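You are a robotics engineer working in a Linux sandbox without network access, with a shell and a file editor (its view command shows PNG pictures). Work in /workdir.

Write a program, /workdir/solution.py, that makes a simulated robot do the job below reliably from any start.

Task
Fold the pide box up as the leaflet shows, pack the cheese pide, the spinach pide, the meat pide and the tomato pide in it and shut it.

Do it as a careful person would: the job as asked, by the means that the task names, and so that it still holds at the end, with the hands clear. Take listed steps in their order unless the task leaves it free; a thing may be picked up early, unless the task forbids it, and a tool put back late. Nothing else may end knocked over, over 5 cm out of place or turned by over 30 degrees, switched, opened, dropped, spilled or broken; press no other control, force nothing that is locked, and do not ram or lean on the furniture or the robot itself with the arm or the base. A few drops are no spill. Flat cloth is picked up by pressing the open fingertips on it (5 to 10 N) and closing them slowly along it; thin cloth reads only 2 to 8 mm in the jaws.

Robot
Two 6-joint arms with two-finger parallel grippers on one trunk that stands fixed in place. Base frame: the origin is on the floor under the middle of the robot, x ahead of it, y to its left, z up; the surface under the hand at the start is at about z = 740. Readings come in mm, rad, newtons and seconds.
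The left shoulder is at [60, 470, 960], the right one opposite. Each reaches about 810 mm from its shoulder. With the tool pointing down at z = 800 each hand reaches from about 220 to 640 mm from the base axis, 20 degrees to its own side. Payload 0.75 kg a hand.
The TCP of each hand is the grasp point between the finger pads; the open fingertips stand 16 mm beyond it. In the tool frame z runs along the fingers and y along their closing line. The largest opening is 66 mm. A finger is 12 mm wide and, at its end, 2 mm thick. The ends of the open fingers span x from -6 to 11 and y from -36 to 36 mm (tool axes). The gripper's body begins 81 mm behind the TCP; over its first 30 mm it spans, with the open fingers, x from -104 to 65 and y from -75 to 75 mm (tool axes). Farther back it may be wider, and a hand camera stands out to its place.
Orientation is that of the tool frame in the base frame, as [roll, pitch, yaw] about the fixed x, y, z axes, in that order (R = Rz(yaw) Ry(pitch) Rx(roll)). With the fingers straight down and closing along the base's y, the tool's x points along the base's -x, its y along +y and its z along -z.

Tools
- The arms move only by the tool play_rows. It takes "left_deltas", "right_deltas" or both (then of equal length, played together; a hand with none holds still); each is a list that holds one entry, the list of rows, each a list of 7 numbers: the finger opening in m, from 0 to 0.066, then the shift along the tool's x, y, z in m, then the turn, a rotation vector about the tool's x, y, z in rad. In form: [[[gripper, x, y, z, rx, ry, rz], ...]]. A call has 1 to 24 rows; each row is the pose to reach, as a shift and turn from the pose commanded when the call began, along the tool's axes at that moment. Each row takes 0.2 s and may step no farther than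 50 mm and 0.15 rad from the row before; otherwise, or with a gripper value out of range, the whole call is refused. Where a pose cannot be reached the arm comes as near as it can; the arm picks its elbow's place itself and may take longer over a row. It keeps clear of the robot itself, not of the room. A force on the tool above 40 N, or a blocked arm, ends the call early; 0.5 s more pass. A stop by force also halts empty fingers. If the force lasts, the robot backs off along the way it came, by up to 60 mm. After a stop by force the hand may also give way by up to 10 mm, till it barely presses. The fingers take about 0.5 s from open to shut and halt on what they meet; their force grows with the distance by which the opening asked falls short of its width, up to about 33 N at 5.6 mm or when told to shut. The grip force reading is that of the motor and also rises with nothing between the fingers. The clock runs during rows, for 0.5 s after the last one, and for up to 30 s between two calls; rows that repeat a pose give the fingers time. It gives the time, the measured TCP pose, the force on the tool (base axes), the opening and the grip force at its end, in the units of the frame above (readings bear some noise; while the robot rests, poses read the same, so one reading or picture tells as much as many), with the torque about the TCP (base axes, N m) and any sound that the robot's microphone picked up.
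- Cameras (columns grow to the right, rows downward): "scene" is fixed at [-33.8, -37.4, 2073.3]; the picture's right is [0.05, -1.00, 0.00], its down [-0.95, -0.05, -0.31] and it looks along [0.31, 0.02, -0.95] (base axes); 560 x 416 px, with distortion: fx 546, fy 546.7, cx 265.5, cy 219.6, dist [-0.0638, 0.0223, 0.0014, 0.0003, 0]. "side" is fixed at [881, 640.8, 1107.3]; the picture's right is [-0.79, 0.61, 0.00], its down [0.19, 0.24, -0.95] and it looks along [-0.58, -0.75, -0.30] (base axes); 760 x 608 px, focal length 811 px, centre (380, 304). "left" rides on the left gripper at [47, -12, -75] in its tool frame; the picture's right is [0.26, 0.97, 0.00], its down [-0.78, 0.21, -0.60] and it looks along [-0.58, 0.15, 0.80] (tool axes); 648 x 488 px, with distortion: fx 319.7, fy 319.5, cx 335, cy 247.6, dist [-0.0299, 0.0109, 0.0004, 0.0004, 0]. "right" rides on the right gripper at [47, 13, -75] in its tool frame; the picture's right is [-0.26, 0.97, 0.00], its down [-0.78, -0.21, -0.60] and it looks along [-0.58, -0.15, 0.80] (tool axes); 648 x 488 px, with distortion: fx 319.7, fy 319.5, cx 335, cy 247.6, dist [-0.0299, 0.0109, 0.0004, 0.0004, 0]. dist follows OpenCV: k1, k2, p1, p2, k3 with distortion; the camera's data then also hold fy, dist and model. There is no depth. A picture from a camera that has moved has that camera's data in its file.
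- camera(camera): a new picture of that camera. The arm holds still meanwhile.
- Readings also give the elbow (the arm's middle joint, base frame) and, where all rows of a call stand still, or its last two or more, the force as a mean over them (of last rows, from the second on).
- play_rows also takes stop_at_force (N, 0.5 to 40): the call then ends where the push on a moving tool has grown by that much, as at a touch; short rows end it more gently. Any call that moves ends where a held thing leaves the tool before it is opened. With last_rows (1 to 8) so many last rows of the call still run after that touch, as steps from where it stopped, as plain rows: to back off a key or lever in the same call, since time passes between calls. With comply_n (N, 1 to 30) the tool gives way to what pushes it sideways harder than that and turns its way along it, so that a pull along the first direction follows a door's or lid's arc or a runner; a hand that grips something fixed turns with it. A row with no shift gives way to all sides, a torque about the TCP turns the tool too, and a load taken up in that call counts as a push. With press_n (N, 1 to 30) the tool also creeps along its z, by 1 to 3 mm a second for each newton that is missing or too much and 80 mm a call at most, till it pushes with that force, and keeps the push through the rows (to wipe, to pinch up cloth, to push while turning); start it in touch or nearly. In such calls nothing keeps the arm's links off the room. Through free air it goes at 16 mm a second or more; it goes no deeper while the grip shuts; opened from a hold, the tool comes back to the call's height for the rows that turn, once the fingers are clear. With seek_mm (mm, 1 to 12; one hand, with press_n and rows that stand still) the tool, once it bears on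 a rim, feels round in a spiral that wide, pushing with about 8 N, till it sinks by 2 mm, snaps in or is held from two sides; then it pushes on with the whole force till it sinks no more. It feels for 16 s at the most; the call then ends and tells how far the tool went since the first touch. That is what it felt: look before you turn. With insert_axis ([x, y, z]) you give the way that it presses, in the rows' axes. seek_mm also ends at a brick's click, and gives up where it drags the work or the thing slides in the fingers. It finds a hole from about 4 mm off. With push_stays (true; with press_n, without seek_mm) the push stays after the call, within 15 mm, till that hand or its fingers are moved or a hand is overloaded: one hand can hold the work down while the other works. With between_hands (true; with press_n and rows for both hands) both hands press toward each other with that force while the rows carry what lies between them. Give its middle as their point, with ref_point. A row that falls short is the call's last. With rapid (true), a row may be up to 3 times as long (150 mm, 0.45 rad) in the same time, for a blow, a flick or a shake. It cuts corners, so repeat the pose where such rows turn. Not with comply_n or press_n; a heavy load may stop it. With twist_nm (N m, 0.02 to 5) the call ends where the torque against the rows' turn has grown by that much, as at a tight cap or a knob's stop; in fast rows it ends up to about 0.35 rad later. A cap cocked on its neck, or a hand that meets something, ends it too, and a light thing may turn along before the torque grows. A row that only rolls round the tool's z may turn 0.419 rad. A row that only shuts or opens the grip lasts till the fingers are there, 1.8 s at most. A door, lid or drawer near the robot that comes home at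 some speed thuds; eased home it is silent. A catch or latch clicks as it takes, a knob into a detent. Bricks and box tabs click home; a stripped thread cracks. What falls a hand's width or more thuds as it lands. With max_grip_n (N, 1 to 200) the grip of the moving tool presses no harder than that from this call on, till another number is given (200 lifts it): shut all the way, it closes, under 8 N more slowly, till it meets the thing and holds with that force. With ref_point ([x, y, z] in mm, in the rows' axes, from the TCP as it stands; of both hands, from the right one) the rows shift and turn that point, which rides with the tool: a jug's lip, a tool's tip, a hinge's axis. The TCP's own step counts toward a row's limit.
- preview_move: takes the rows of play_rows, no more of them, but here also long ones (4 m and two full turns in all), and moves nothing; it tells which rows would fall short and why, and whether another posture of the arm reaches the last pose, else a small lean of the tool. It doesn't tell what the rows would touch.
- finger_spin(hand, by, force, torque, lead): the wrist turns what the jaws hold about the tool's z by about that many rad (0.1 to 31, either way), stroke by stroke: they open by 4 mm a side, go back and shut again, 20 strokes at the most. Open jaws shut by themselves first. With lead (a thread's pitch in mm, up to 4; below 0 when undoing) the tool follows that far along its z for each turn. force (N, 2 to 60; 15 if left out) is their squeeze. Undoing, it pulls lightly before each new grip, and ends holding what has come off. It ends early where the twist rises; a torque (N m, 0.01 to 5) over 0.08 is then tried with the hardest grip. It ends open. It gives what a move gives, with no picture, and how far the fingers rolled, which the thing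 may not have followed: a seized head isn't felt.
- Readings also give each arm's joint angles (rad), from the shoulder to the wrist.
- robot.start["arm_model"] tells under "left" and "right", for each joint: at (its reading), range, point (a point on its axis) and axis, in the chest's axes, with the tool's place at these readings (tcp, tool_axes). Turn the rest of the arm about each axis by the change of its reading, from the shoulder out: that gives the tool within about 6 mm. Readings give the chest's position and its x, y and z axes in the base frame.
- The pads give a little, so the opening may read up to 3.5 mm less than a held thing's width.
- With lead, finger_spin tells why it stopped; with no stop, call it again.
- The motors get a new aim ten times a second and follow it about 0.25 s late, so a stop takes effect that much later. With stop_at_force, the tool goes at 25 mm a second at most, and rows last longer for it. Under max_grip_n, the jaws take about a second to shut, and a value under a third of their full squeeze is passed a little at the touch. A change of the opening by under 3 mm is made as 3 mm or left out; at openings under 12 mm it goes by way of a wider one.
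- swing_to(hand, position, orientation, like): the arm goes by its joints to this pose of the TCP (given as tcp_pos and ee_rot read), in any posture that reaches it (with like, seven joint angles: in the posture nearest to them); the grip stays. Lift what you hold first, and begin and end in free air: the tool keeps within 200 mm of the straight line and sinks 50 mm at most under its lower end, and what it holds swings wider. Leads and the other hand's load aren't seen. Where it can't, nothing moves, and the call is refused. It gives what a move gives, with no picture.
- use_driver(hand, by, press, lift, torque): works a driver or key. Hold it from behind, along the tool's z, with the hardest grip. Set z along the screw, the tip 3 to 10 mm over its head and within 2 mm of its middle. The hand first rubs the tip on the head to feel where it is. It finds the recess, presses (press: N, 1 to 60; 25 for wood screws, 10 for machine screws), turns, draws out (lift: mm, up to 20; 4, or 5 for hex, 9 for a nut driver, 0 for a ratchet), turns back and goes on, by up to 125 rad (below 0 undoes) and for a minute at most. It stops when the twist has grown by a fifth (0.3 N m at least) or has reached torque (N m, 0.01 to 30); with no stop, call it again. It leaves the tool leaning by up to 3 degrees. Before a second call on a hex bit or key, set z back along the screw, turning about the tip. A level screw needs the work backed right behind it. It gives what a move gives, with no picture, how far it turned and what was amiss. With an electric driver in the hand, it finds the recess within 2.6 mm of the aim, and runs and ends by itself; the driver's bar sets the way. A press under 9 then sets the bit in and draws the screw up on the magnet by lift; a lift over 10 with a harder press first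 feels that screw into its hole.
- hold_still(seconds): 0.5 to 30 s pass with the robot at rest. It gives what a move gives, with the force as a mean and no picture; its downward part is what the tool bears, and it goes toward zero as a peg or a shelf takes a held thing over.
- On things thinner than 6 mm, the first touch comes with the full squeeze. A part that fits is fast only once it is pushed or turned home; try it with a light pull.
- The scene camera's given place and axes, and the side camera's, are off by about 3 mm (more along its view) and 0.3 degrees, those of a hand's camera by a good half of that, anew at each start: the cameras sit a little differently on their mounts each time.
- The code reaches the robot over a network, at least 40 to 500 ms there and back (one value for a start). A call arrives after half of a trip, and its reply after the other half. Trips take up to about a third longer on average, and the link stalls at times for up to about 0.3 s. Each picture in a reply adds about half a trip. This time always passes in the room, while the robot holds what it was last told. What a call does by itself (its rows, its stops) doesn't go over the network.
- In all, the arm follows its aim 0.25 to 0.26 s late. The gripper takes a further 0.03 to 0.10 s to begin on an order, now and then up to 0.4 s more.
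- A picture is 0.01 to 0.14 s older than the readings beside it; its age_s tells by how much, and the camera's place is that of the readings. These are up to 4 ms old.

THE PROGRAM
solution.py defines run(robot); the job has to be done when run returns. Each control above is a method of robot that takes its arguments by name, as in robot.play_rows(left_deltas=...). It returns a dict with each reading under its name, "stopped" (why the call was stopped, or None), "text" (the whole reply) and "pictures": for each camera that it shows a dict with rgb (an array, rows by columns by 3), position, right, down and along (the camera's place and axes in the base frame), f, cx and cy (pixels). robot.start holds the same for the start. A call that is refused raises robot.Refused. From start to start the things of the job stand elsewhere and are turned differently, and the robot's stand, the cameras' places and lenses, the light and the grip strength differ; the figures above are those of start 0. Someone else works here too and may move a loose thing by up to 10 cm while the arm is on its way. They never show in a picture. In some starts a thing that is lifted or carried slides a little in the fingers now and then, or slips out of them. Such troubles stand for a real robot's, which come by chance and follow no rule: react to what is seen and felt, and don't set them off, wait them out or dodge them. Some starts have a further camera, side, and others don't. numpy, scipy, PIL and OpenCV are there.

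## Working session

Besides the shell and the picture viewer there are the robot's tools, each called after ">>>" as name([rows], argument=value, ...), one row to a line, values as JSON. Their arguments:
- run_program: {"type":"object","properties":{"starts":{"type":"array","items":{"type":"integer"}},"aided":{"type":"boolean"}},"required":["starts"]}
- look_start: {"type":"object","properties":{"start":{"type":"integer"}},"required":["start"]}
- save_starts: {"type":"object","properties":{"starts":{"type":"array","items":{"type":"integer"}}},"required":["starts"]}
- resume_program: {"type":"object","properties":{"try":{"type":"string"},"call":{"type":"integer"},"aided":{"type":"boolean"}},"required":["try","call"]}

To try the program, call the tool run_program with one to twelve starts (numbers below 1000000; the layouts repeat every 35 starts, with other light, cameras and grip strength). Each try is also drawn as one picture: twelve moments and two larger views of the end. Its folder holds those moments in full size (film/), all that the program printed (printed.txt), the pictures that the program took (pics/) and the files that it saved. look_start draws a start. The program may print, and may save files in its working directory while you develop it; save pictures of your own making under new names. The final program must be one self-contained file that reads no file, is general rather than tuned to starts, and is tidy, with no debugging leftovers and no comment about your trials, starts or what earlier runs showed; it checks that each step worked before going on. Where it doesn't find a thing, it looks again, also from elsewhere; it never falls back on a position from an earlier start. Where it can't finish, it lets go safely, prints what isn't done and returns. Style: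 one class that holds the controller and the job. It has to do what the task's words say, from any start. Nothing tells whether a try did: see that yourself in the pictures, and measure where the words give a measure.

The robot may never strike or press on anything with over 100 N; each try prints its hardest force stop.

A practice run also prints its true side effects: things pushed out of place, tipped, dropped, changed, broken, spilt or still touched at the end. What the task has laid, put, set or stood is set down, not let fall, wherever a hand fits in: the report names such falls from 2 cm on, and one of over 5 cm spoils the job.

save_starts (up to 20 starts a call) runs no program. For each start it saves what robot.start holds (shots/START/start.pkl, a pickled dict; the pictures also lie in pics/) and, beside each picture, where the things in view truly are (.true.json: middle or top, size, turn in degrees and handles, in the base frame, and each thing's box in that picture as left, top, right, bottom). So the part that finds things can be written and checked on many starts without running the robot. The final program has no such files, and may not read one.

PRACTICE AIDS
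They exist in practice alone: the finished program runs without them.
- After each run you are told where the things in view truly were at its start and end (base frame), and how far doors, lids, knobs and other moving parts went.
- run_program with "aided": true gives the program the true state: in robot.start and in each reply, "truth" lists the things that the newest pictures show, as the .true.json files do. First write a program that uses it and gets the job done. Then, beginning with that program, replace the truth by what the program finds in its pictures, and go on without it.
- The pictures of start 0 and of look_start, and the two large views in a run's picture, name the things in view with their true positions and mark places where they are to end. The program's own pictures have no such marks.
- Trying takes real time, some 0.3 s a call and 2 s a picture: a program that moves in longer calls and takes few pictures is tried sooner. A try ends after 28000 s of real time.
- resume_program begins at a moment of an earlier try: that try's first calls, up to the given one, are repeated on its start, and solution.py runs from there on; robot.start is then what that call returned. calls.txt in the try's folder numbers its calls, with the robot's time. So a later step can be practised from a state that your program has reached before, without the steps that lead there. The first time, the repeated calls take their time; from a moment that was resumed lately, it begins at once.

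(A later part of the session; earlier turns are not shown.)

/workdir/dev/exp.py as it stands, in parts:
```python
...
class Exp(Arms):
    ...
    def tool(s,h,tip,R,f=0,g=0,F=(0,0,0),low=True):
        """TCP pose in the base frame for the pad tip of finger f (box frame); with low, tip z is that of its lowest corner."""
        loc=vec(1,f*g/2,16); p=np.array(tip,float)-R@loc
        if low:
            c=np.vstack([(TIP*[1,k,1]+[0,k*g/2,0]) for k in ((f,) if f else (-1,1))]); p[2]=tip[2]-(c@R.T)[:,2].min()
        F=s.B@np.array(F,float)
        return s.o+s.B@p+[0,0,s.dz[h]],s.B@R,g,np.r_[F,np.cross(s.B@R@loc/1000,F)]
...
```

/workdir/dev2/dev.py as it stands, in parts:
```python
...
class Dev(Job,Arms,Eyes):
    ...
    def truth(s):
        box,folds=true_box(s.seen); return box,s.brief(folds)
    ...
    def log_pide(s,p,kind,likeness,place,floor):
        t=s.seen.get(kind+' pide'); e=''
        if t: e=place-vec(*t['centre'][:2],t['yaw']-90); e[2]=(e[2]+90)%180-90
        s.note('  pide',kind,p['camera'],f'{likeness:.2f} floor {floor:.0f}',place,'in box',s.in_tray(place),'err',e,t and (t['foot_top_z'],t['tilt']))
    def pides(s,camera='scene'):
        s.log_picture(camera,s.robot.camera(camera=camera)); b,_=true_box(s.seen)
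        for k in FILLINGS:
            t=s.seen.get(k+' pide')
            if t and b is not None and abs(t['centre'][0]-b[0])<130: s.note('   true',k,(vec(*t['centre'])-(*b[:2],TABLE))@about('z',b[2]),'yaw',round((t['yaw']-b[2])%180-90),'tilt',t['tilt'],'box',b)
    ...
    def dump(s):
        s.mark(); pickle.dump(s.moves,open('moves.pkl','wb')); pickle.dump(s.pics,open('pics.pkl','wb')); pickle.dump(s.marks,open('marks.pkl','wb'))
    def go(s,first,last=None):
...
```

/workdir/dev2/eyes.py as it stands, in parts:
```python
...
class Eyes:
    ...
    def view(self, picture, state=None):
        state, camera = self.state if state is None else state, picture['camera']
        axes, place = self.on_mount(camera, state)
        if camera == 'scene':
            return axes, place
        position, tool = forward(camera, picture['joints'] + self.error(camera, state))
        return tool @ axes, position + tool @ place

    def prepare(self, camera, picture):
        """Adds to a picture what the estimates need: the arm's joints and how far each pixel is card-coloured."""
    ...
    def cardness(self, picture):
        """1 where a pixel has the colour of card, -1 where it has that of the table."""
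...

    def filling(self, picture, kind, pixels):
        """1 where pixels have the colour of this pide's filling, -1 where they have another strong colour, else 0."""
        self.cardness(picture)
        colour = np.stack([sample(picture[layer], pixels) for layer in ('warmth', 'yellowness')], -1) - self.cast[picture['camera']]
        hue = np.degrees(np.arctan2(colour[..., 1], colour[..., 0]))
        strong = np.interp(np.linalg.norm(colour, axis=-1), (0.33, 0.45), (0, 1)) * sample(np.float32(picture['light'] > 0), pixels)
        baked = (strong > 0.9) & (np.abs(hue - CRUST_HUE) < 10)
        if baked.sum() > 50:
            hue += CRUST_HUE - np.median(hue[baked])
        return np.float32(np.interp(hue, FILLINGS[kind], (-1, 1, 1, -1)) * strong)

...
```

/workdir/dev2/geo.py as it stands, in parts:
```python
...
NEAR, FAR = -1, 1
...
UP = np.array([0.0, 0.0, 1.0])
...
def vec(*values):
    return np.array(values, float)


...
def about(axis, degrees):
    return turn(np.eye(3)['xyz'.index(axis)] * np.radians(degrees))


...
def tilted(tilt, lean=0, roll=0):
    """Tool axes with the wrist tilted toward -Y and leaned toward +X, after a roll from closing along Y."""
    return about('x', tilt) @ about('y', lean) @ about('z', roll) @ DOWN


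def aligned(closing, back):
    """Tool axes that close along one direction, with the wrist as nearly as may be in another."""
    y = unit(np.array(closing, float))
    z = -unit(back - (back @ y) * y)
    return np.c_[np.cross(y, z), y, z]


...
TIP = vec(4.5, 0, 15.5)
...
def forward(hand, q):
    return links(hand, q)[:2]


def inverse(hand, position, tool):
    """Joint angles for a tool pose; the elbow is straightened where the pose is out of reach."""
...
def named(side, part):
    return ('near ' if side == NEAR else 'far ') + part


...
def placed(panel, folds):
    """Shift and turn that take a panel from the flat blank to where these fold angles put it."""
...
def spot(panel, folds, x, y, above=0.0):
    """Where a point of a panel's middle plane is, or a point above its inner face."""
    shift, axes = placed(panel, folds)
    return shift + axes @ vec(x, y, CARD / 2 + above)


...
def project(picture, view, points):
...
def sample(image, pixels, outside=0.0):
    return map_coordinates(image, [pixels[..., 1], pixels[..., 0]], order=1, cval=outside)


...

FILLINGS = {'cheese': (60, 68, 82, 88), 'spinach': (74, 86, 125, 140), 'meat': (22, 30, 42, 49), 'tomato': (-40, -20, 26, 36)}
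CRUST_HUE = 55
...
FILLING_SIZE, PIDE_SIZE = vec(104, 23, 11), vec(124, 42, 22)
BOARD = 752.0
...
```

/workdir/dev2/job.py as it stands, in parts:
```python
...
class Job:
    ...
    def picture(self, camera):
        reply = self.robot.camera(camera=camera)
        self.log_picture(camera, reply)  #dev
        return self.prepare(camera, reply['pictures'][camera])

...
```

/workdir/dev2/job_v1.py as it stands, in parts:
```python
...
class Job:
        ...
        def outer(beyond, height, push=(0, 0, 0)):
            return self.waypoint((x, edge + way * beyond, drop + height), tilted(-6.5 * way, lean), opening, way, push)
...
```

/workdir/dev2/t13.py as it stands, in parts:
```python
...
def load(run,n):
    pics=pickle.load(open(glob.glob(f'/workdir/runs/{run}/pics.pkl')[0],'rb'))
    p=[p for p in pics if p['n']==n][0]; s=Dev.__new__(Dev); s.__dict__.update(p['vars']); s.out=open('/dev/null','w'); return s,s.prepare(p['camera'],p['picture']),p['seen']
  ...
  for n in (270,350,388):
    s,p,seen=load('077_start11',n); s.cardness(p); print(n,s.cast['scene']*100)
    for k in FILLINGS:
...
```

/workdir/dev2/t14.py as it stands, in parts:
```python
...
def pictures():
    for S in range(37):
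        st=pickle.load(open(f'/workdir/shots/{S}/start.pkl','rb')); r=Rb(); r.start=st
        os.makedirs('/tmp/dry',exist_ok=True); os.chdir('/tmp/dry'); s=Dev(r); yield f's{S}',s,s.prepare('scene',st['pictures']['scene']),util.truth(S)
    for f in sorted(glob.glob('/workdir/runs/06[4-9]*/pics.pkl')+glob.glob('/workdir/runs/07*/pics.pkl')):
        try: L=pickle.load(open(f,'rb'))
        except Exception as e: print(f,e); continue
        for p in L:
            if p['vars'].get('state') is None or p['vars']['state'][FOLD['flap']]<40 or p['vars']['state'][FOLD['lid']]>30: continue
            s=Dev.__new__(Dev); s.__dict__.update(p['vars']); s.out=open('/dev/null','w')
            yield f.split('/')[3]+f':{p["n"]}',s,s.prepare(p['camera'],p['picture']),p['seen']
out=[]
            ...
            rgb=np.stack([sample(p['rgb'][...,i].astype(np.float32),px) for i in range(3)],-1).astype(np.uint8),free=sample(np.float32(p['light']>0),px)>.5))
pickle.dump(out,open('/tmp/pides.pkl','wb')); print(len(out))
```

View /tmp/v.png

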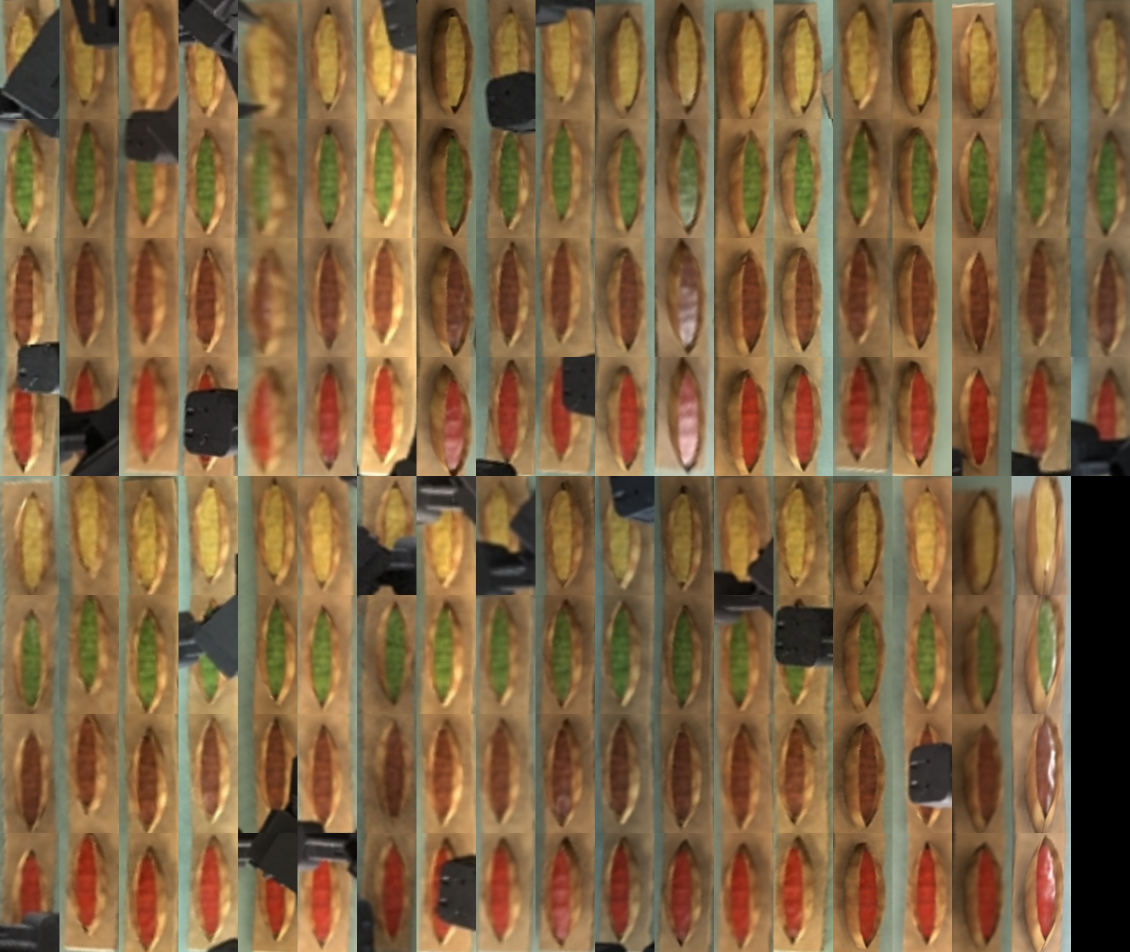

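```bash
cd /workdir/dev2; cat > t16.py <<'E'
import sys,pickle; sys.path[:0]=['.']
from geo import *
import matplotlib; matplotlib.use('Agg'); import matplotlib.pyplot as plt
D=pickle.load(open('/tmp/pides.pkl','rb')); F=[]
loc=np.stack(np.meshgrid(*[np.arange(-63,64)]*2),-1)
for d in D:
    if d['kind'] not in('meat','tomato'): continue
    rgb=cv2.GaussianBlur(d['rgb'].astype(np.float32),(0,0),.8)+4
    col=np.stack([np.log(rgb[...,0]/rgb[...,1]),np.log(rgb[...,1]/rgb[...,2])],-1)-d['cast']
    hue=np.degrees(np.arctan2(col[...,1],col[...,0])); strong=np.interp(np.linalg.norm(col,axis=-1),(.15,.25),(0,1))*d['free']
    baked=(strong>.9)&(np.abs(hue-55)<10)
    if baked.sum()<50: continue
    hue+=55-np.median(hue[baked])
    vote=np.float32(np.interp(hue,(-60,-40,42,49),(-1,1,1,-1))*strong)
    al=loc@about('z',d['yaw'])[:2,1::-1]
    core,whole=(np.clip(.5+(1-np.linalg.norm(al/(s[:2]/2),axis=2))*s[1]/2,0,1) for s in (FILLING_SIZE,PIDE_SIZE))
    L=cv2.matchTemplate(vote,np.float32(core/core.sum()-(whole-core)/(whole-core).sum()),cv2.TM_CCORR)/2
    r,c=np.unravel_index(L.argmax(),L.shape)
    if L.max()<.28: continue
    W=rgb[r:r+127,c:c+127]/np.exp([d['cast'][0],0,-d['cast'][1]]); V=vote[r:r+127,c:c+127]
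    a=W[(core>.9)&(V>.5)]; b=W[(whole-core>.9)&(V<-.5)]
    if len(a)<20 or len(b)<20: continue
    f=[]
    for g in (1,2.2):
        ra,rb=(np.median(x[:,0]**g-x[:,1]**g) for x in (a,b)); f.append(ra/rb)
    F.append((d['kind']=='tomato',d['cam']=='scene',d['floor']>750,L.max(),np.median(hue[r:r+127,c:c+127][(core>.9)&(V>.5)]),*f,np.median(a[:,0])/np.median(b[:,0])))
F=np.array(F,float); fig,ax=plt.subplots(1,3,figsize=(14,4.5))
for i,x in enumerate(ax):
    for t,col in ((0,'brown'),(1,'r')):
        for s,m in ((0,'.'),(1,'x')):
            k=(F[:,0]==t)&(F[:,1]==s); x.semilogy(F[k,4],F[k,5+i],m,color=col if t else 'b',ms=4)
    x.grid(which='both')
plt.tight_layout(); plt.savefig('/tmp/v.png',dpi=80)
for t in (0,1): print(t,(F[:,0]==t).sum(),np.percentile(F[F[:,0]==t][:,3:],(0,1,50,99,100),axis=0).round(2))
E
python t16.py
```

```text
Traceback (most recent call last):
  File "/workdir/dev2/t16.py", line 3, in <module>
    import matplotlib; matplotlib.use('Agg'); import matplotlib.pyplot as plt
    ^^^^^^^^^^^^^^^^^
ModuleNotFoundError: No module named 'matplotlib'
```

View /tmp/v.png

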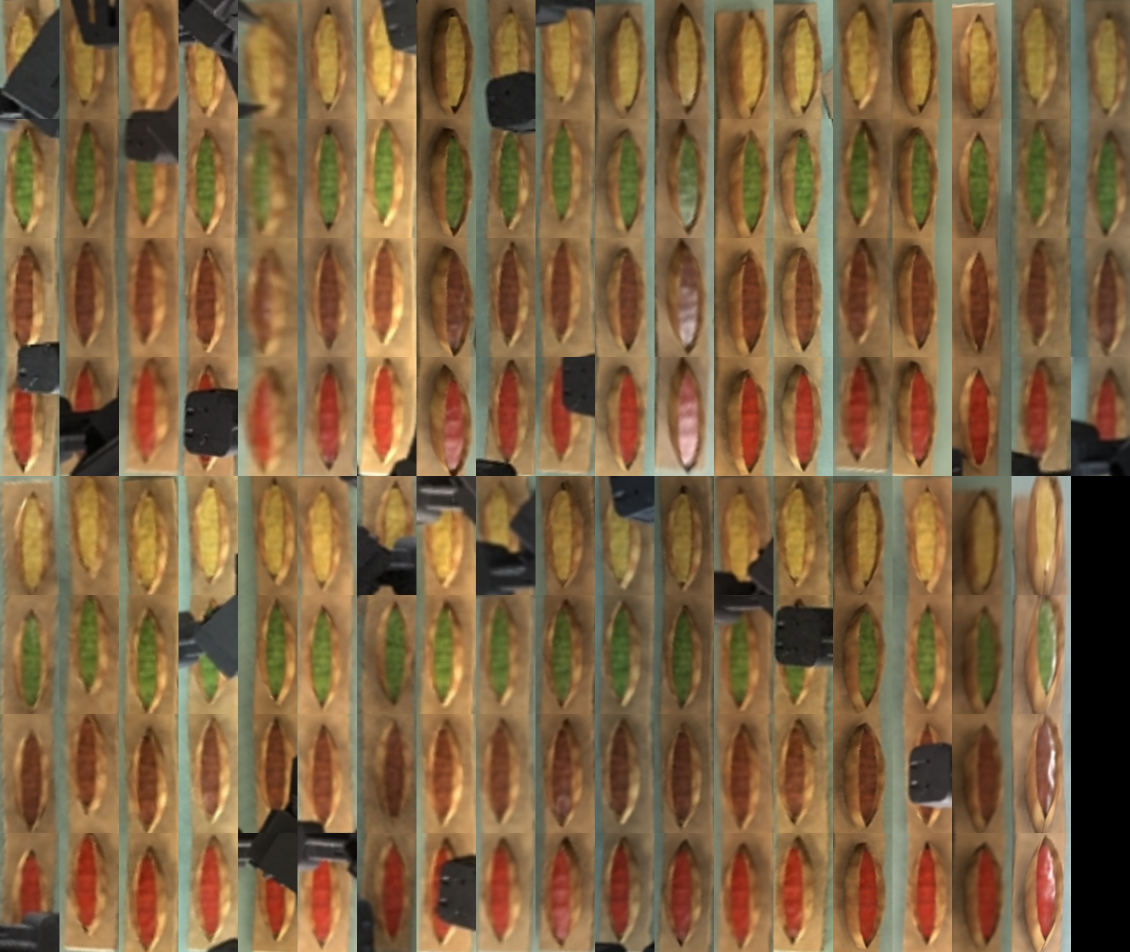

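```bash
cd /workdir/dev2; sed -i '/matplotlib/d; /^for i,x in enumerate(ax)/,/^plt.tight/d; s/F=np.array(F,float); fig.*/F=np.array(F,float); np.set_printoptions(suppress=True,linewidth=200)/' t16.py; cat >> t16.py <<'E'
m=F[F[:,0]==0]; t=F[F[:,0]==1]
print(m[np.argsort(-m[:,6])[:6]].round(2)); print(t[np.argsort(t[:,6])[:8]].round(2))
E
python t16.py
```

```text
0 399 [[ 0.28 16.33  0.63  0.57  0.67]
 [ 0.3  17.86  0.67  0.59  0.68]
 [ 0.78 35.34  1.14  0.78  0.8 ]
 [ 0.91 40.39  2.02  1.85  1.28]
 [ 0.92 42.25  2.55  2.45  1.34]]
1 377 [[ 0.29 -0.56  0.76  0.59  0.85]
 [ 0.29  0.42  0.8   0.84  0.91]
 [ 0.71 20.73  2.18  1.74  1.04]
 [ 0.88 40.95  2.84  4.32  1.68]
 [ 0.9  41.82  3.14  5.62  1.89]]
[[ 0.    1.    0.    0.56 26.09  2.55  2.45  1.19]
 [ 0.    1.    0.    0.6  26.32  2.49  2.3   1.18]
 [ 0.    1.    0.    0.58 26.8   2.43  2.24  1.15]
 [ 0.    1.    0.    0.6  25.58  2.38  2.17  1.14]
 [ 0.    1.    0.    0.77 28.9   1.46  1.84  1.25]
 [ 0.    1.    0.    0.77 31.11  1.43  1.71  1.19]]
[[ 1.    0.    1.    0.3  40.9   0.78  0.59  0.85]
 [ 1.    0.    1.    0.35 39.59  0.82  0.74  0.88]
 [ 1.    0.    1.    0.31 39.21  0.86  0.82  0.97]
 [ 1.    0.    1.    0.31 41.68  0.76  0.84  1.01]
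 [ 1.    0.    1.    0.29 39.8   0.8   0.84  1.04]
 [ 1.    0.    1.    0.3  39.77  0.81  0.87  0.97]
 [ 1.    0.    1.    0.31 41.15  0.81  0.92  1.1 ]
 [ 1.    0.    1.    0.33 39.89  0.84  0.97  1.1 ]]
```

```bash
cd /workdir/dev2; sed -n 386,396p ../runs/077_start14/calls.txt | cut -c1-200; python - <<'E'
import pickle,numpy as np
from geo import *
np.set_printoptions(precision=3,suppress=True,linewidth=200)
for m in pickle.load(open('/workdir/runs/077_start14/moves.pkl','rb')):
    if 380<=m['n']<=412 and m['hand']=='right': print(m['n'],int(m['free']),'aim',m['aim'],'miss',((m['q']-m['aim'])*1000).round(),'dP',(forward('right',m['q'])[0]-forward('right',m['aim'])[0]).round(),'F',m['wrench'][:3])
E
ls ../runs/077_start14/film
```

```text
386 771.3 s play_rows
387 771.6 s camera
388 774.2 s play_rows
389 777.1 s play_rows
390 777.4 s camera
391 781.4 s play_rows
392 781.7 s camera
393 784.3 s play_rows
394 786.4 s play_rows
395 786.6 s camera
396 790.1 s play_rows
381 1 aim [ 0.508  1.075  0.846  0.357  0.803 -0.728] miss [  1.  11. -18.   1.  11.   2.] dP [-0.  2. -2.] F [-6.3 -4.  -0.4]
382 0 aim [ 0.512  1.107  0.804  0.351  0.811 -0.718] miss [ 1. -7. 11.  1. -5. -4.] dP [-1. -0.  1.] F [-7.4 -3.8  1.1]
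383 0 aim [ 0.512  1.111  0.804  0.353  0.808 -0.72 ] miss [  1. -11.  16.   5. -16.  -8.] dP [0. 1. 3.] F [0.3 0.8 0.9]
384 0 aim [ 0.512  1.116  0.803  0.354  0.805 -0.722] miss [  1. -12.  20.   4. -24.  -6.] dP [1. 1. 3.] F [-0.8 -0.8  1.2]
385 0 aim [ 0.512  1.116  0.803  0.354  0.805 -0.722] miss [  1.  -9.  13.   4. -18.  -4.] dP [1. 1. 3.] F [5.  2.7 0.3]
386 0 aim [ 0.512  1.004  0.788  0.31   0.922 -0.657] miss [  1.  -9.  20.   3. -14.  -4.] dP [-1. -0. -0.] F [-0.5 -1.6 -3. ]
388 0 aim [ 0.647  0.715  1.258  0.284  1.028 -1.057] miss [-120.  461. -630.  -26.  452.   53.] dP [ 54. -41. -79.] F [13.6  5.7 20.8]
389 0 aim [ 0.994  0.571  1.524  0.222  0.817 -0.72 ] miss [ 11.  55. -19.  32.  47.  -3.] dP [-15.  -2. -23.] F [ 2.6  4.7 -1.5]
391 0 aim [ 1.047  0.574  1.461  0.191  0.865 -0.644] miss [ 12.  55. -20.  34.  48.  -3.] dP [-16.  -2. -24.] F [-3.1 -3.8  0.2]
393 0 aim [ 1.047  0.694  1.501  0.236  0.711 -0.706] miss [ 16.  49. -11.  28.  45.   4.] dP [-19.  -5. -23.] F [1.  0.8 0.8]
394 0 aim [ 1.047  0.747  1.503  0.258  0.659 -0.733] miss [ 16.  11. -11.  36.  46.   8.] dP [-16.   2.  -4.] F [-4.9 -8.9 20.4]
396 0 aim [ 1.002  0.453  1.62   0.216  0.839 -0.711] miss [  9.  55. -20.  28.  49.  -3.] dP [-13.  -2. -22.] F [ 2.6  4.3 -2.2]
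399 1 aim [ 1.192  0.701  1.232 -0.052  1.255  1.212] miss [ 11.  62. -39.  52.  48. -18.] dP [-17.   1. -21.] F [-2.3 -5.8  0.3]
401 1 aim [ 1.192  0.835  1.278 -0.052  1.076  1.212] miss [  1. -18.   2.   8.   9.   3.] dP [-2.  2.  9.] F [-1.6 -1.1 12.1]
402 0 aim [ 1.084  0.931  1.083 -0.052  1.174  1.104] miss [ 16. -10.   2.  15.  -6.  -1.] dP [-9.  8.  5.] F [-8.9 -5.6 15. ]
403 1 aim [ 1.092  0.776  1.022 -0.052  1.39   1.112] miss [  1.   9.  15.  -1. -10.  -7.] dP [-1. -2. -9.] F [-0.5 -0.1 -1.9]
405 1 aim [ 0.331 -0.419  2.256 -0.051  1.35   0.357] miss [ 15.   7. -19.  -9.   3.  19.] dP [4. 3. 4.] F [3.4 1.6 0.6]
408 1 aim [ 0.093  0.895  0.857  0.558  1.399 -1.541] miss [-11. -22.  69.  -2. -22. -23.] dP [-8. -8. -8.] F [-7.1 -1.2  0.8]
410 1 aim [ 0.143  0.974  0.908  0.566  1.257 -1.558] miss [ 2. -0.  5. -0. -1. -3.] dP [-1.  1. -1.] F [-2.9 -0.7  1.5]
412 1 aim [ 0.205  1.062  0.84   0.571  1.206 -1.519] miss [  1.  16. -35.  -7.   9.  15.] dP [4. 1. 1.] F [-7.7 -2.   0.7]
00_0s.png
01_128s.png
02_496s.png
03_649s.png
04_813s.png
05_863s.png
06_929s.png
07_970s.png
08_1017s.png
09_1029s.png
10_1056s.png
11_1073s.png
```

```bash
cd /workdir/dev2; cat > t17.py <<'E'
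from geo import *
from scipy.spatial import cKDTree
def cloud(g):
    def box(x,y,z): return np.stack(np.meshgrid(*[np.linspace(*a,max(2,int(abs(a[1]-a[0])/4))) for a in (x,y,z)]),-1).reshape(-1,3)
    w=max(52,42+g/2)
    return np.vstack([box((-104,-55),(-22,22),(-135,-98)),box((-60,0),(-20,20),(-130,-105)),box((45,65),(-24,24),(-95,-76)),box((14,50),(-15,15),(-110,-85)),box((-30,14),(-w,w),(-105,-70)),box((-30,30),(-30,30),(-230,-105)),box((-27,21),(-g/2-40,g/2+40),(-60,-45))])
def pose(tip,tool,g): return cloud(g)@tool.T+vec(*tip)-tool@TIP
F={n:89.5 for n in ('near side','far side')}
for X,lean in ((20,0),(35,0),(50,0),(20,10),(20,20),(35,10),(35,20),(0,20),(50,15)):
    T=cKDTree(pose((X,-83,29),tilted(0,lean),8)); out=[]
    for side in (NEAR,FAR):
        ear=named(side,'back ear'); d=[]
        for a in range(60,165,10):
            f={**F,ear:a}; tool=aligned(-placed(ear,f)[1][:,2],UP)
            d.append(T.query(pose(spot(ear,f,138*side,121),tool,2))[0].min())
        out.append((round(min(d)),60+10*int(np.argmin(d))))
    print(X,lean,out, 'elbow',inverse('right',vec(332+X,-98,769)-tilted(0,lean)@TIP,tilted(0,lean)).round(2))
E
python t17.py
```

```text
20 0 [(12, 160), (27, 140)] elbow [0.9  0.67 1.53 0.   0.95 0.9 ]
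35 0 [(19, 140), (22, 150)] elbow [0.87 0.69 1.48 0.   0.97 0.87]
50 0 [(28, 150), (17, 150)] elbow [0.85 0.72 1.42 0.   1.   0.85]
20 10 [(21, 140), (19, 150)] elbow [0.84 0.74 1.39 0.14 1.13 0.77]
20 20 [(31, 150), (16, 160)] elbow [0.79 0.84 1.24 0.25 1.32 0.69]
35 10 [(30, 150), (17, 150)] elbow [0.82 0.77 1.33 0.14 1.16 0.75]
35 20 [(39, 130), (14, 160)] elbow [0.77 0.87 1.17 0.25 1.36 0.68]
0 20 [(19, 140), (20, 150)] elbow [0.82 0.79 1.33 0.26 1.27 0.71]
50 15 [(44, 130), (14, 160)] elbow [0.77 0.86 1.18 0.19 1.3  0.7 ]
```

```bash
cd /workdir/dev2; python - <<'E'
s=open('t17.py').read()
s=s.replace("for X,lean in ((20,0),(35,0),(50,0),(20,10),(20,20),(35,10),(35,20),(0,20),(50,15)):","for X,lean,K in ((20,0,.2),(25,0,.2),(25,0,.27),(30,0,.27)):")
s=s.replace("[:,2],UP)","[:,2],UP-np.interp(a,(90,135),(0,K))*placed(ear,f)[1][:,1])").replace("print(X,lean,out,","print(X,K,out,inverse('left',vec(332,-15,740)+spot(ear,f,138*side,121)-tool@TIP,tool).round(2),")
s=s.replace("out.append((round(min(d)),60+10*int(np.argmin(d))))","out.append((round(min(d)),60+10*int(np.argmin(d)),inverse('left',vec(332,-15,740)+spot(ear,f,138*side,121)-tool@TIP,tool).round(2)))")
open('t17.py','w').write(s)
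E
python t17.py
```

```text
20 0.2 [(37, 120, array([-1.2 ,  0.56,  1.75,  0.  ,  0.63,  0.02])), (45, 130, array([-0.79,  0.93,  1.03, -0.2 ,  1.11, -1.93]))] [-0.79  0.93  1.03 -0.2   1.11 -1.93] elbow [0.9  0.67 1.53 0.   0.95 0.9 ]
25 0.2 [(40, 120, array([-1.2 ,  0.56,  1.75,  0.  ,  0.63,  0.02])), (43, 140, array([-0.79,  0.93,  1.03, -0.2 ,  1.11, -1.93]))] [-0.79  0.93  1.03 -0.2   1.11 -1.93] elbow [0.89 0.67 1.51 0.   0.96 0.89]
25 0.27 [(46, 120, array([-1.19,  0.54,  1.81,  0.  ,  0.53,  0.03])), (48, 130, array([-0.77,  0.91,  1.08, -0.28,  1.07, -1.87]))] [-0.77  0.91  1.08 -0.28  1.07 -1.87] elbow [0.89 0.67 1.51 0.   0.96 0.89]
30 0.27 [(49, 120, array([-1.19,  0.54,  1.81,  0.  ,  0.53,  0.03])), (47, 140, array([-0.77,  0.91,  1.08, -0.28,  1.07, -1.87]))] [-0.77  0.91  1.08 -0.28  1.07 -1.87] elbow [0.88 0.68 1.49 0.   0.96 0.88]
```

```bash
cd /workdir/dev2; cp job.py job_v4.py; python - <<'E'
import re
s=open('eyes.py').read()
a=s.index("    def filling(self")
s=s[:a]+'''    def colour(self, picture, pixels):
        """Hue and saturation of some pixels, with the camera's colour cast taken out."""
        self.cardness(picture)
        colour = np.stack([sample(picture[layer], pixels) for layer in ('warmth', 'yellowness')], -1) - self.cast[picture['camera']]
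        hue = np.degrees(np.arctan2(colour[..., 1], colour[..., 0]))
        saturation = np.linalg.norm(colour, axis=-1) * sample(np.float32(picture['light'] > 0), pixels)
        baked = (saturation > 0.43) & (np.abs(hue - CRUST_HUE) < 10)
        return hue + (CRUST_HUE - np.median(hue[baked]) if baked.sum() > 50 else 0), saturation

    def match_filling(self, picture, kind, middle, half, cell, floor, yaws, known):
        """Likeness and place of the spot in a rectangle that looks most like this pide, apart from the known ones."""
        def oval(offsets, yaw, size):
            radius = np.linalg.norm(offsets @ about('z', yaw)[:2, 1::-1] / (size[:2] / 2), axis=2)
            return np.clip(0.5 + (1 - radius) * size[1] / 2 / cell, 0, 1)
        margin = int(PIDE_SIZE[0] / 2 / cell) + 1
        x, y = (np.arange(-int(size / cell) - margin, int(size / cell) + margin + 1) * cell for size in half)
        grid = np.stack(np.meshgrid(middle[0] + x, middle[1] + y, floor + FILLING_SIZE[2]), -1)[:, :, 0]
        hue, saturation = self.colour(picture, project(picture, self.view(picture), grid))
        vote = np.interp(hue, FILLINGS[kind], (-1, 1, 1, -1)) * np.interp(saturation, SATURATION, (0, 1))
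        for place in known:
            vote = np.minimum(vote, 1 - oval(grid[..., :2] - place[:2], place[2], PIDE_SIZE + 12))
        local = np.stack(np.meshgrid(*[np.arange(-margin, margin + 1) * cell] * 2), -1)
        best = (-np.inf,)
        for yaw in yaws:
            core, whole = (oval(local, yaw, size) for size in (FILLING_SIZE, PIDE_SIZE))
            pattern = core / core.sum() - (whole - core) / (whole - core).sum()
            likeness = cv2.matchTemplate(np.float32(vote), np.float32(pattern), cv2.TM_CCORR) / 2
            row, column = np.unravel_index(likeness.argmax(), likeness.shape)
            best = max(best, (likeness[row, column], *grid[row + margin, column + margin, :2], yaw))
        return best[0], vec(*best[1:])

    def spot_pide(self, picture, kind, middle, half, floor, known=()):
        """The place of a pide with this kind's colour that lies on a floor within a rectangle, or None."""
        _, place = self.match_filling(picture, kind, middle, half, 3, floor, range(-90, 90, 10), known)
        likeness, place = self.match_filling(picture, kind, place, (8, 8), 1, floor, place[2] + np.arange(-7, 8), known)
        self.log_pide(picture, kind, likeness, place, floor)  #dev
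        return place if likeness > LIKENESS else None

    def redness(self, picture, place):
        """By how much red outshines green in the filling of a pide on the board."""
        line = vec(*place[:2], BOARD + FILLING_SIZE[2]) + np.outer(np.arange(-35, 36), about('z', place[2])[:, 1])
        rgb = picture['rgb'].astype(float)
        return np.median(sample(rgb[..., 0] - rgb[..., 1], project(picture, self.view(picture), line)))
'''
open('eyes.py','w').write(s)
s=open('geo.py').read()
s=s.replace("'meat': (22, 30, 42, 49), 'tomato': (-40, -20, 26, 36)}","'meat': (-40, -20, 42, 49), 'tomato': (-40, -20, 42, 49)}\nSATURATION, LIKENESS = (0.2, 0.3), 0.28")
open('geo.py','w').write(s)
E
cat > t18.py <<'E'
import sys,pickle,glob,json; sys.path[:0]=['.','/workdir/dev']
from dev import *
import util,eyes
class Rb: pass
def pictures():
    for S in range(37):
        st=pickle.load(open(f'/workdir/shots/{S}/start.pkl','rb')); r=Rb(); r.start=st
        os.chdir('/tmp/dry'); s=Dev(r); yield f's{S}',s,s.prepare('scene',st['pictures']['scene']),util.truth(S)
    for f in sorted(glob.glob('/workdir/runs/068*/pics.pkl')+glob.glob('/workdir/runs/077*/pics.pkl')):
        L=pickle.load(open(f,'rb')); out=open(f.replace('pics.pkl','out.txt')).read()
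        ns={int(n) for n in re.findall(r'\[(\d+) \d+s\]\s+pide \w+ \w+ [-0-9.]+ floor 752',out)}; k=0
        for p in L:
            if p['n'] not in ns or (p['camera']!='scene' and not (f.count('077_start11') and 350<p['n']<360)): continue
            s=Dev.__new__(Dev); s.__dict__.update(p['vars']); s.out=open('/dev/null','w')
            yield f.split('/')[3]+f':{p["n"]}',s,s.prepare(p['camera'],p['picture']),p['seen']
res={}
for name,s,p,seen in pictures():
    for sat in ((.33,.45),(.2,.3),(.12,.2)):
        eyes.SATURATION=sat
        for k in ('cheese','spinach','meat'):
            known=[]; T=[(n,seen[n+' pide']['centre']) for n in ([k] if k!='meat' else ['meat','tomato']) if n+' pide' in seen]; red={}
            for i in range(3 if k=='meat' else 2):
                _,pl=s.match_filling(p,k,(500,0),(280,500),3,BOARD,range(-90,90,10),known)
                L,pl=s.match_filling(p,k,pl,(8,8),1,BOARD,pl[2]+np.arange(-7,8),known); known.append(pl)
                hit=[(n,c) for n,c in T if np.linalg.norm(pl[:2]-c[:2])<40]
                if hit and hit[0][1][2]>758 and L>.28: red[hit[0][0]]=s.redness(p,pl)
                res.setdefault((sat,k),[]).append((bool(hit),bool(hit) and hit[0][1][2]>758,L,name,pl))
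            if len(red)==2 and sat==(.2,.3): res.setdefault('red',[]).append((red['meat'],red['tomato']))
pickle.dump(res,open('/tmp/res.pkl','wb'))
R=np.array(res.pop('red')); print(len(R),'ratio',np.percentile(R[:,1]/R[:,0],(0,5,50,100)))
for key,v in res.items():
    t=sorted((round(float(x[2]),2),x[3]) for x in v if x[1] and x[3][0]!='s'); f=sorted(((round(float(x[2]),2),x[3],x[4].round().tolist()) for x in v if not x[0]),reverse=True)
    print(key,len(t),'true',t[:3],np.median([x[0] for x in t]),'false',f[:4])
E
time python t18.py
```

```text
70 ratio [1.83 1.93 2.08 2.39]
((0.33, 0.45), 'cheese') 24 true [(0.36, '077_start11:290'), (0.36, '077_start12:310'), (0.37, '077_start11:270')] 0.53 false [(0.49, '068_start6:363', [615.0, 95.0, 28.0]), (0.49, '068_start6:343', [615.0, 95.0, 28.0]), (0.48, '068_start6:323', [615.0, 95.0, 28.0]), (0.22, 's4', [521.0, 28.0, 7.0])]
((0.33, 0.45), 'spinach') 48 true [(0.31, '077_start11:290'), (0.32, '077_start11:270'), (0.32, '077_start11:320')] 0.49 false [(0.21, '077_start11:354', [433.0, -33.0, 17.0]), (0.21, '077_start11:354', [433.0, -33.0, 17.0]), (0.2, '077_start11:359', [560.0, -155.0, 0.0]), (0.2, '077_start11:359', [560.0, -155.0, 0.0])]
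((0.33, 0.45), 'meat') 127 true [(0.2, '077_start11:270'), (0.27, '077_start11:357'), (0.27, '077_start11:357')] 0.7 false [(0.25, '077_start11:320', [417.0, -20.0, -2.0]), (0.24, '077_start11:350', [269.0, -27.0, 10.0]), (0.21, '077_start11:354', [432.0, -30.0, 17.0]), (0.21, '077_start11:354', [432.0, -31.0, 17.0])]
((0.2, 0.3), 'cheese') 24 true [(0.39, '068_start1:332'), (0.39, '068_start5:276'), (0.39, '077_start12:310')] 0.5599999999999999 false [(0.59, '068_start6:343', [613.0, 97.0, 30.0]), (0.58, '068_start6:363', [612.0, 99.0, 30.0]), (0.58, '068_start6:323', [612.0, 99.0, 30.0]), (0.29, 's29', [574.0, 2.0, 8.0])]
((0.2, 0.3), 'spinach') 48 true [(0.43, '068_start7:274'), (0.44, '068_start7:303'), (0.44, '077_start11:270')] 0.62 false [(0.29, 's22', [519.0, -59.0, 6.0]), (0.29, 's22', [519.0, -59.0, 6.0]), (0.26, '077_start11:359', [478.0, -71.0, 9.0]), (0.26, '077_start11:359', [478.0, -71.0, 9.0])]
((0.2, 0.3), 'meat') 126 true [(0.29, '077_start11:357'), (0.29, '077_start11:357'), (0.35, '077_start14:374')] 0.72 false [(0.28, '077_start11:290', [259.0, 106.0, 79.0]), (0.27, '077_start11:270', [261.0, 106.0, 79.0]), (0.25, '077_start11:350', [254.0, 107.0, 76.0]), (0.24, '077_start11:354', [465.0, 99.0, -37.0])]
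((0.12, 0.2), 'cheese') 23 true [(0.39, '068_start1:332'), (0.39, '068_start5:276'), (0.39, '077_start14:286')] 0.7 false [(0.59, '068_start6:343', [613.0, 97.0, 30.0]), (0.58, '068_start6:363', [612.0, 99.0, 30.0]), (0.58, '068_start6:323', [612.0, 99.0, 30.0]), (0.45, '068_start6:301', [414.0, 184.0, -6.0])]
((0.12, 0.2), 'spinach') 48 true [(0.45, '068_start7:274'), (0.45, '068_start7:303'), (0.45, '077_start11:270')] 0.645 false [(0.32, 's22', [517.0, -33.0, 6.0]), (0.31, 's22', [517.0, -29.0, 6.0]), (0.27, '077_start11:354', [321.0, 387.0, -90.0]), (0.23, '077_start11:359', [314.0, -113.0, -89.0])]
((0.12, 0.2), 'meat') 130 true [(0.28, '077_start11:350'), (0.29, '077_start11:270'), (0.29, '077_start11:290')] 0.72 false [(0.3, '077_start11:352', [382.0, 188.0, 84.0]), (0.27, '077_start11:352', [444.0, 22.0, 23.0]), (0.26, 's23', [293.0, -196.0, 77.0]), (0.22, '077_start11:354', [453.0, 253.0, -71.0])]
real	1m55.140s
user	1m53.819s
sys	0m1.383s
```

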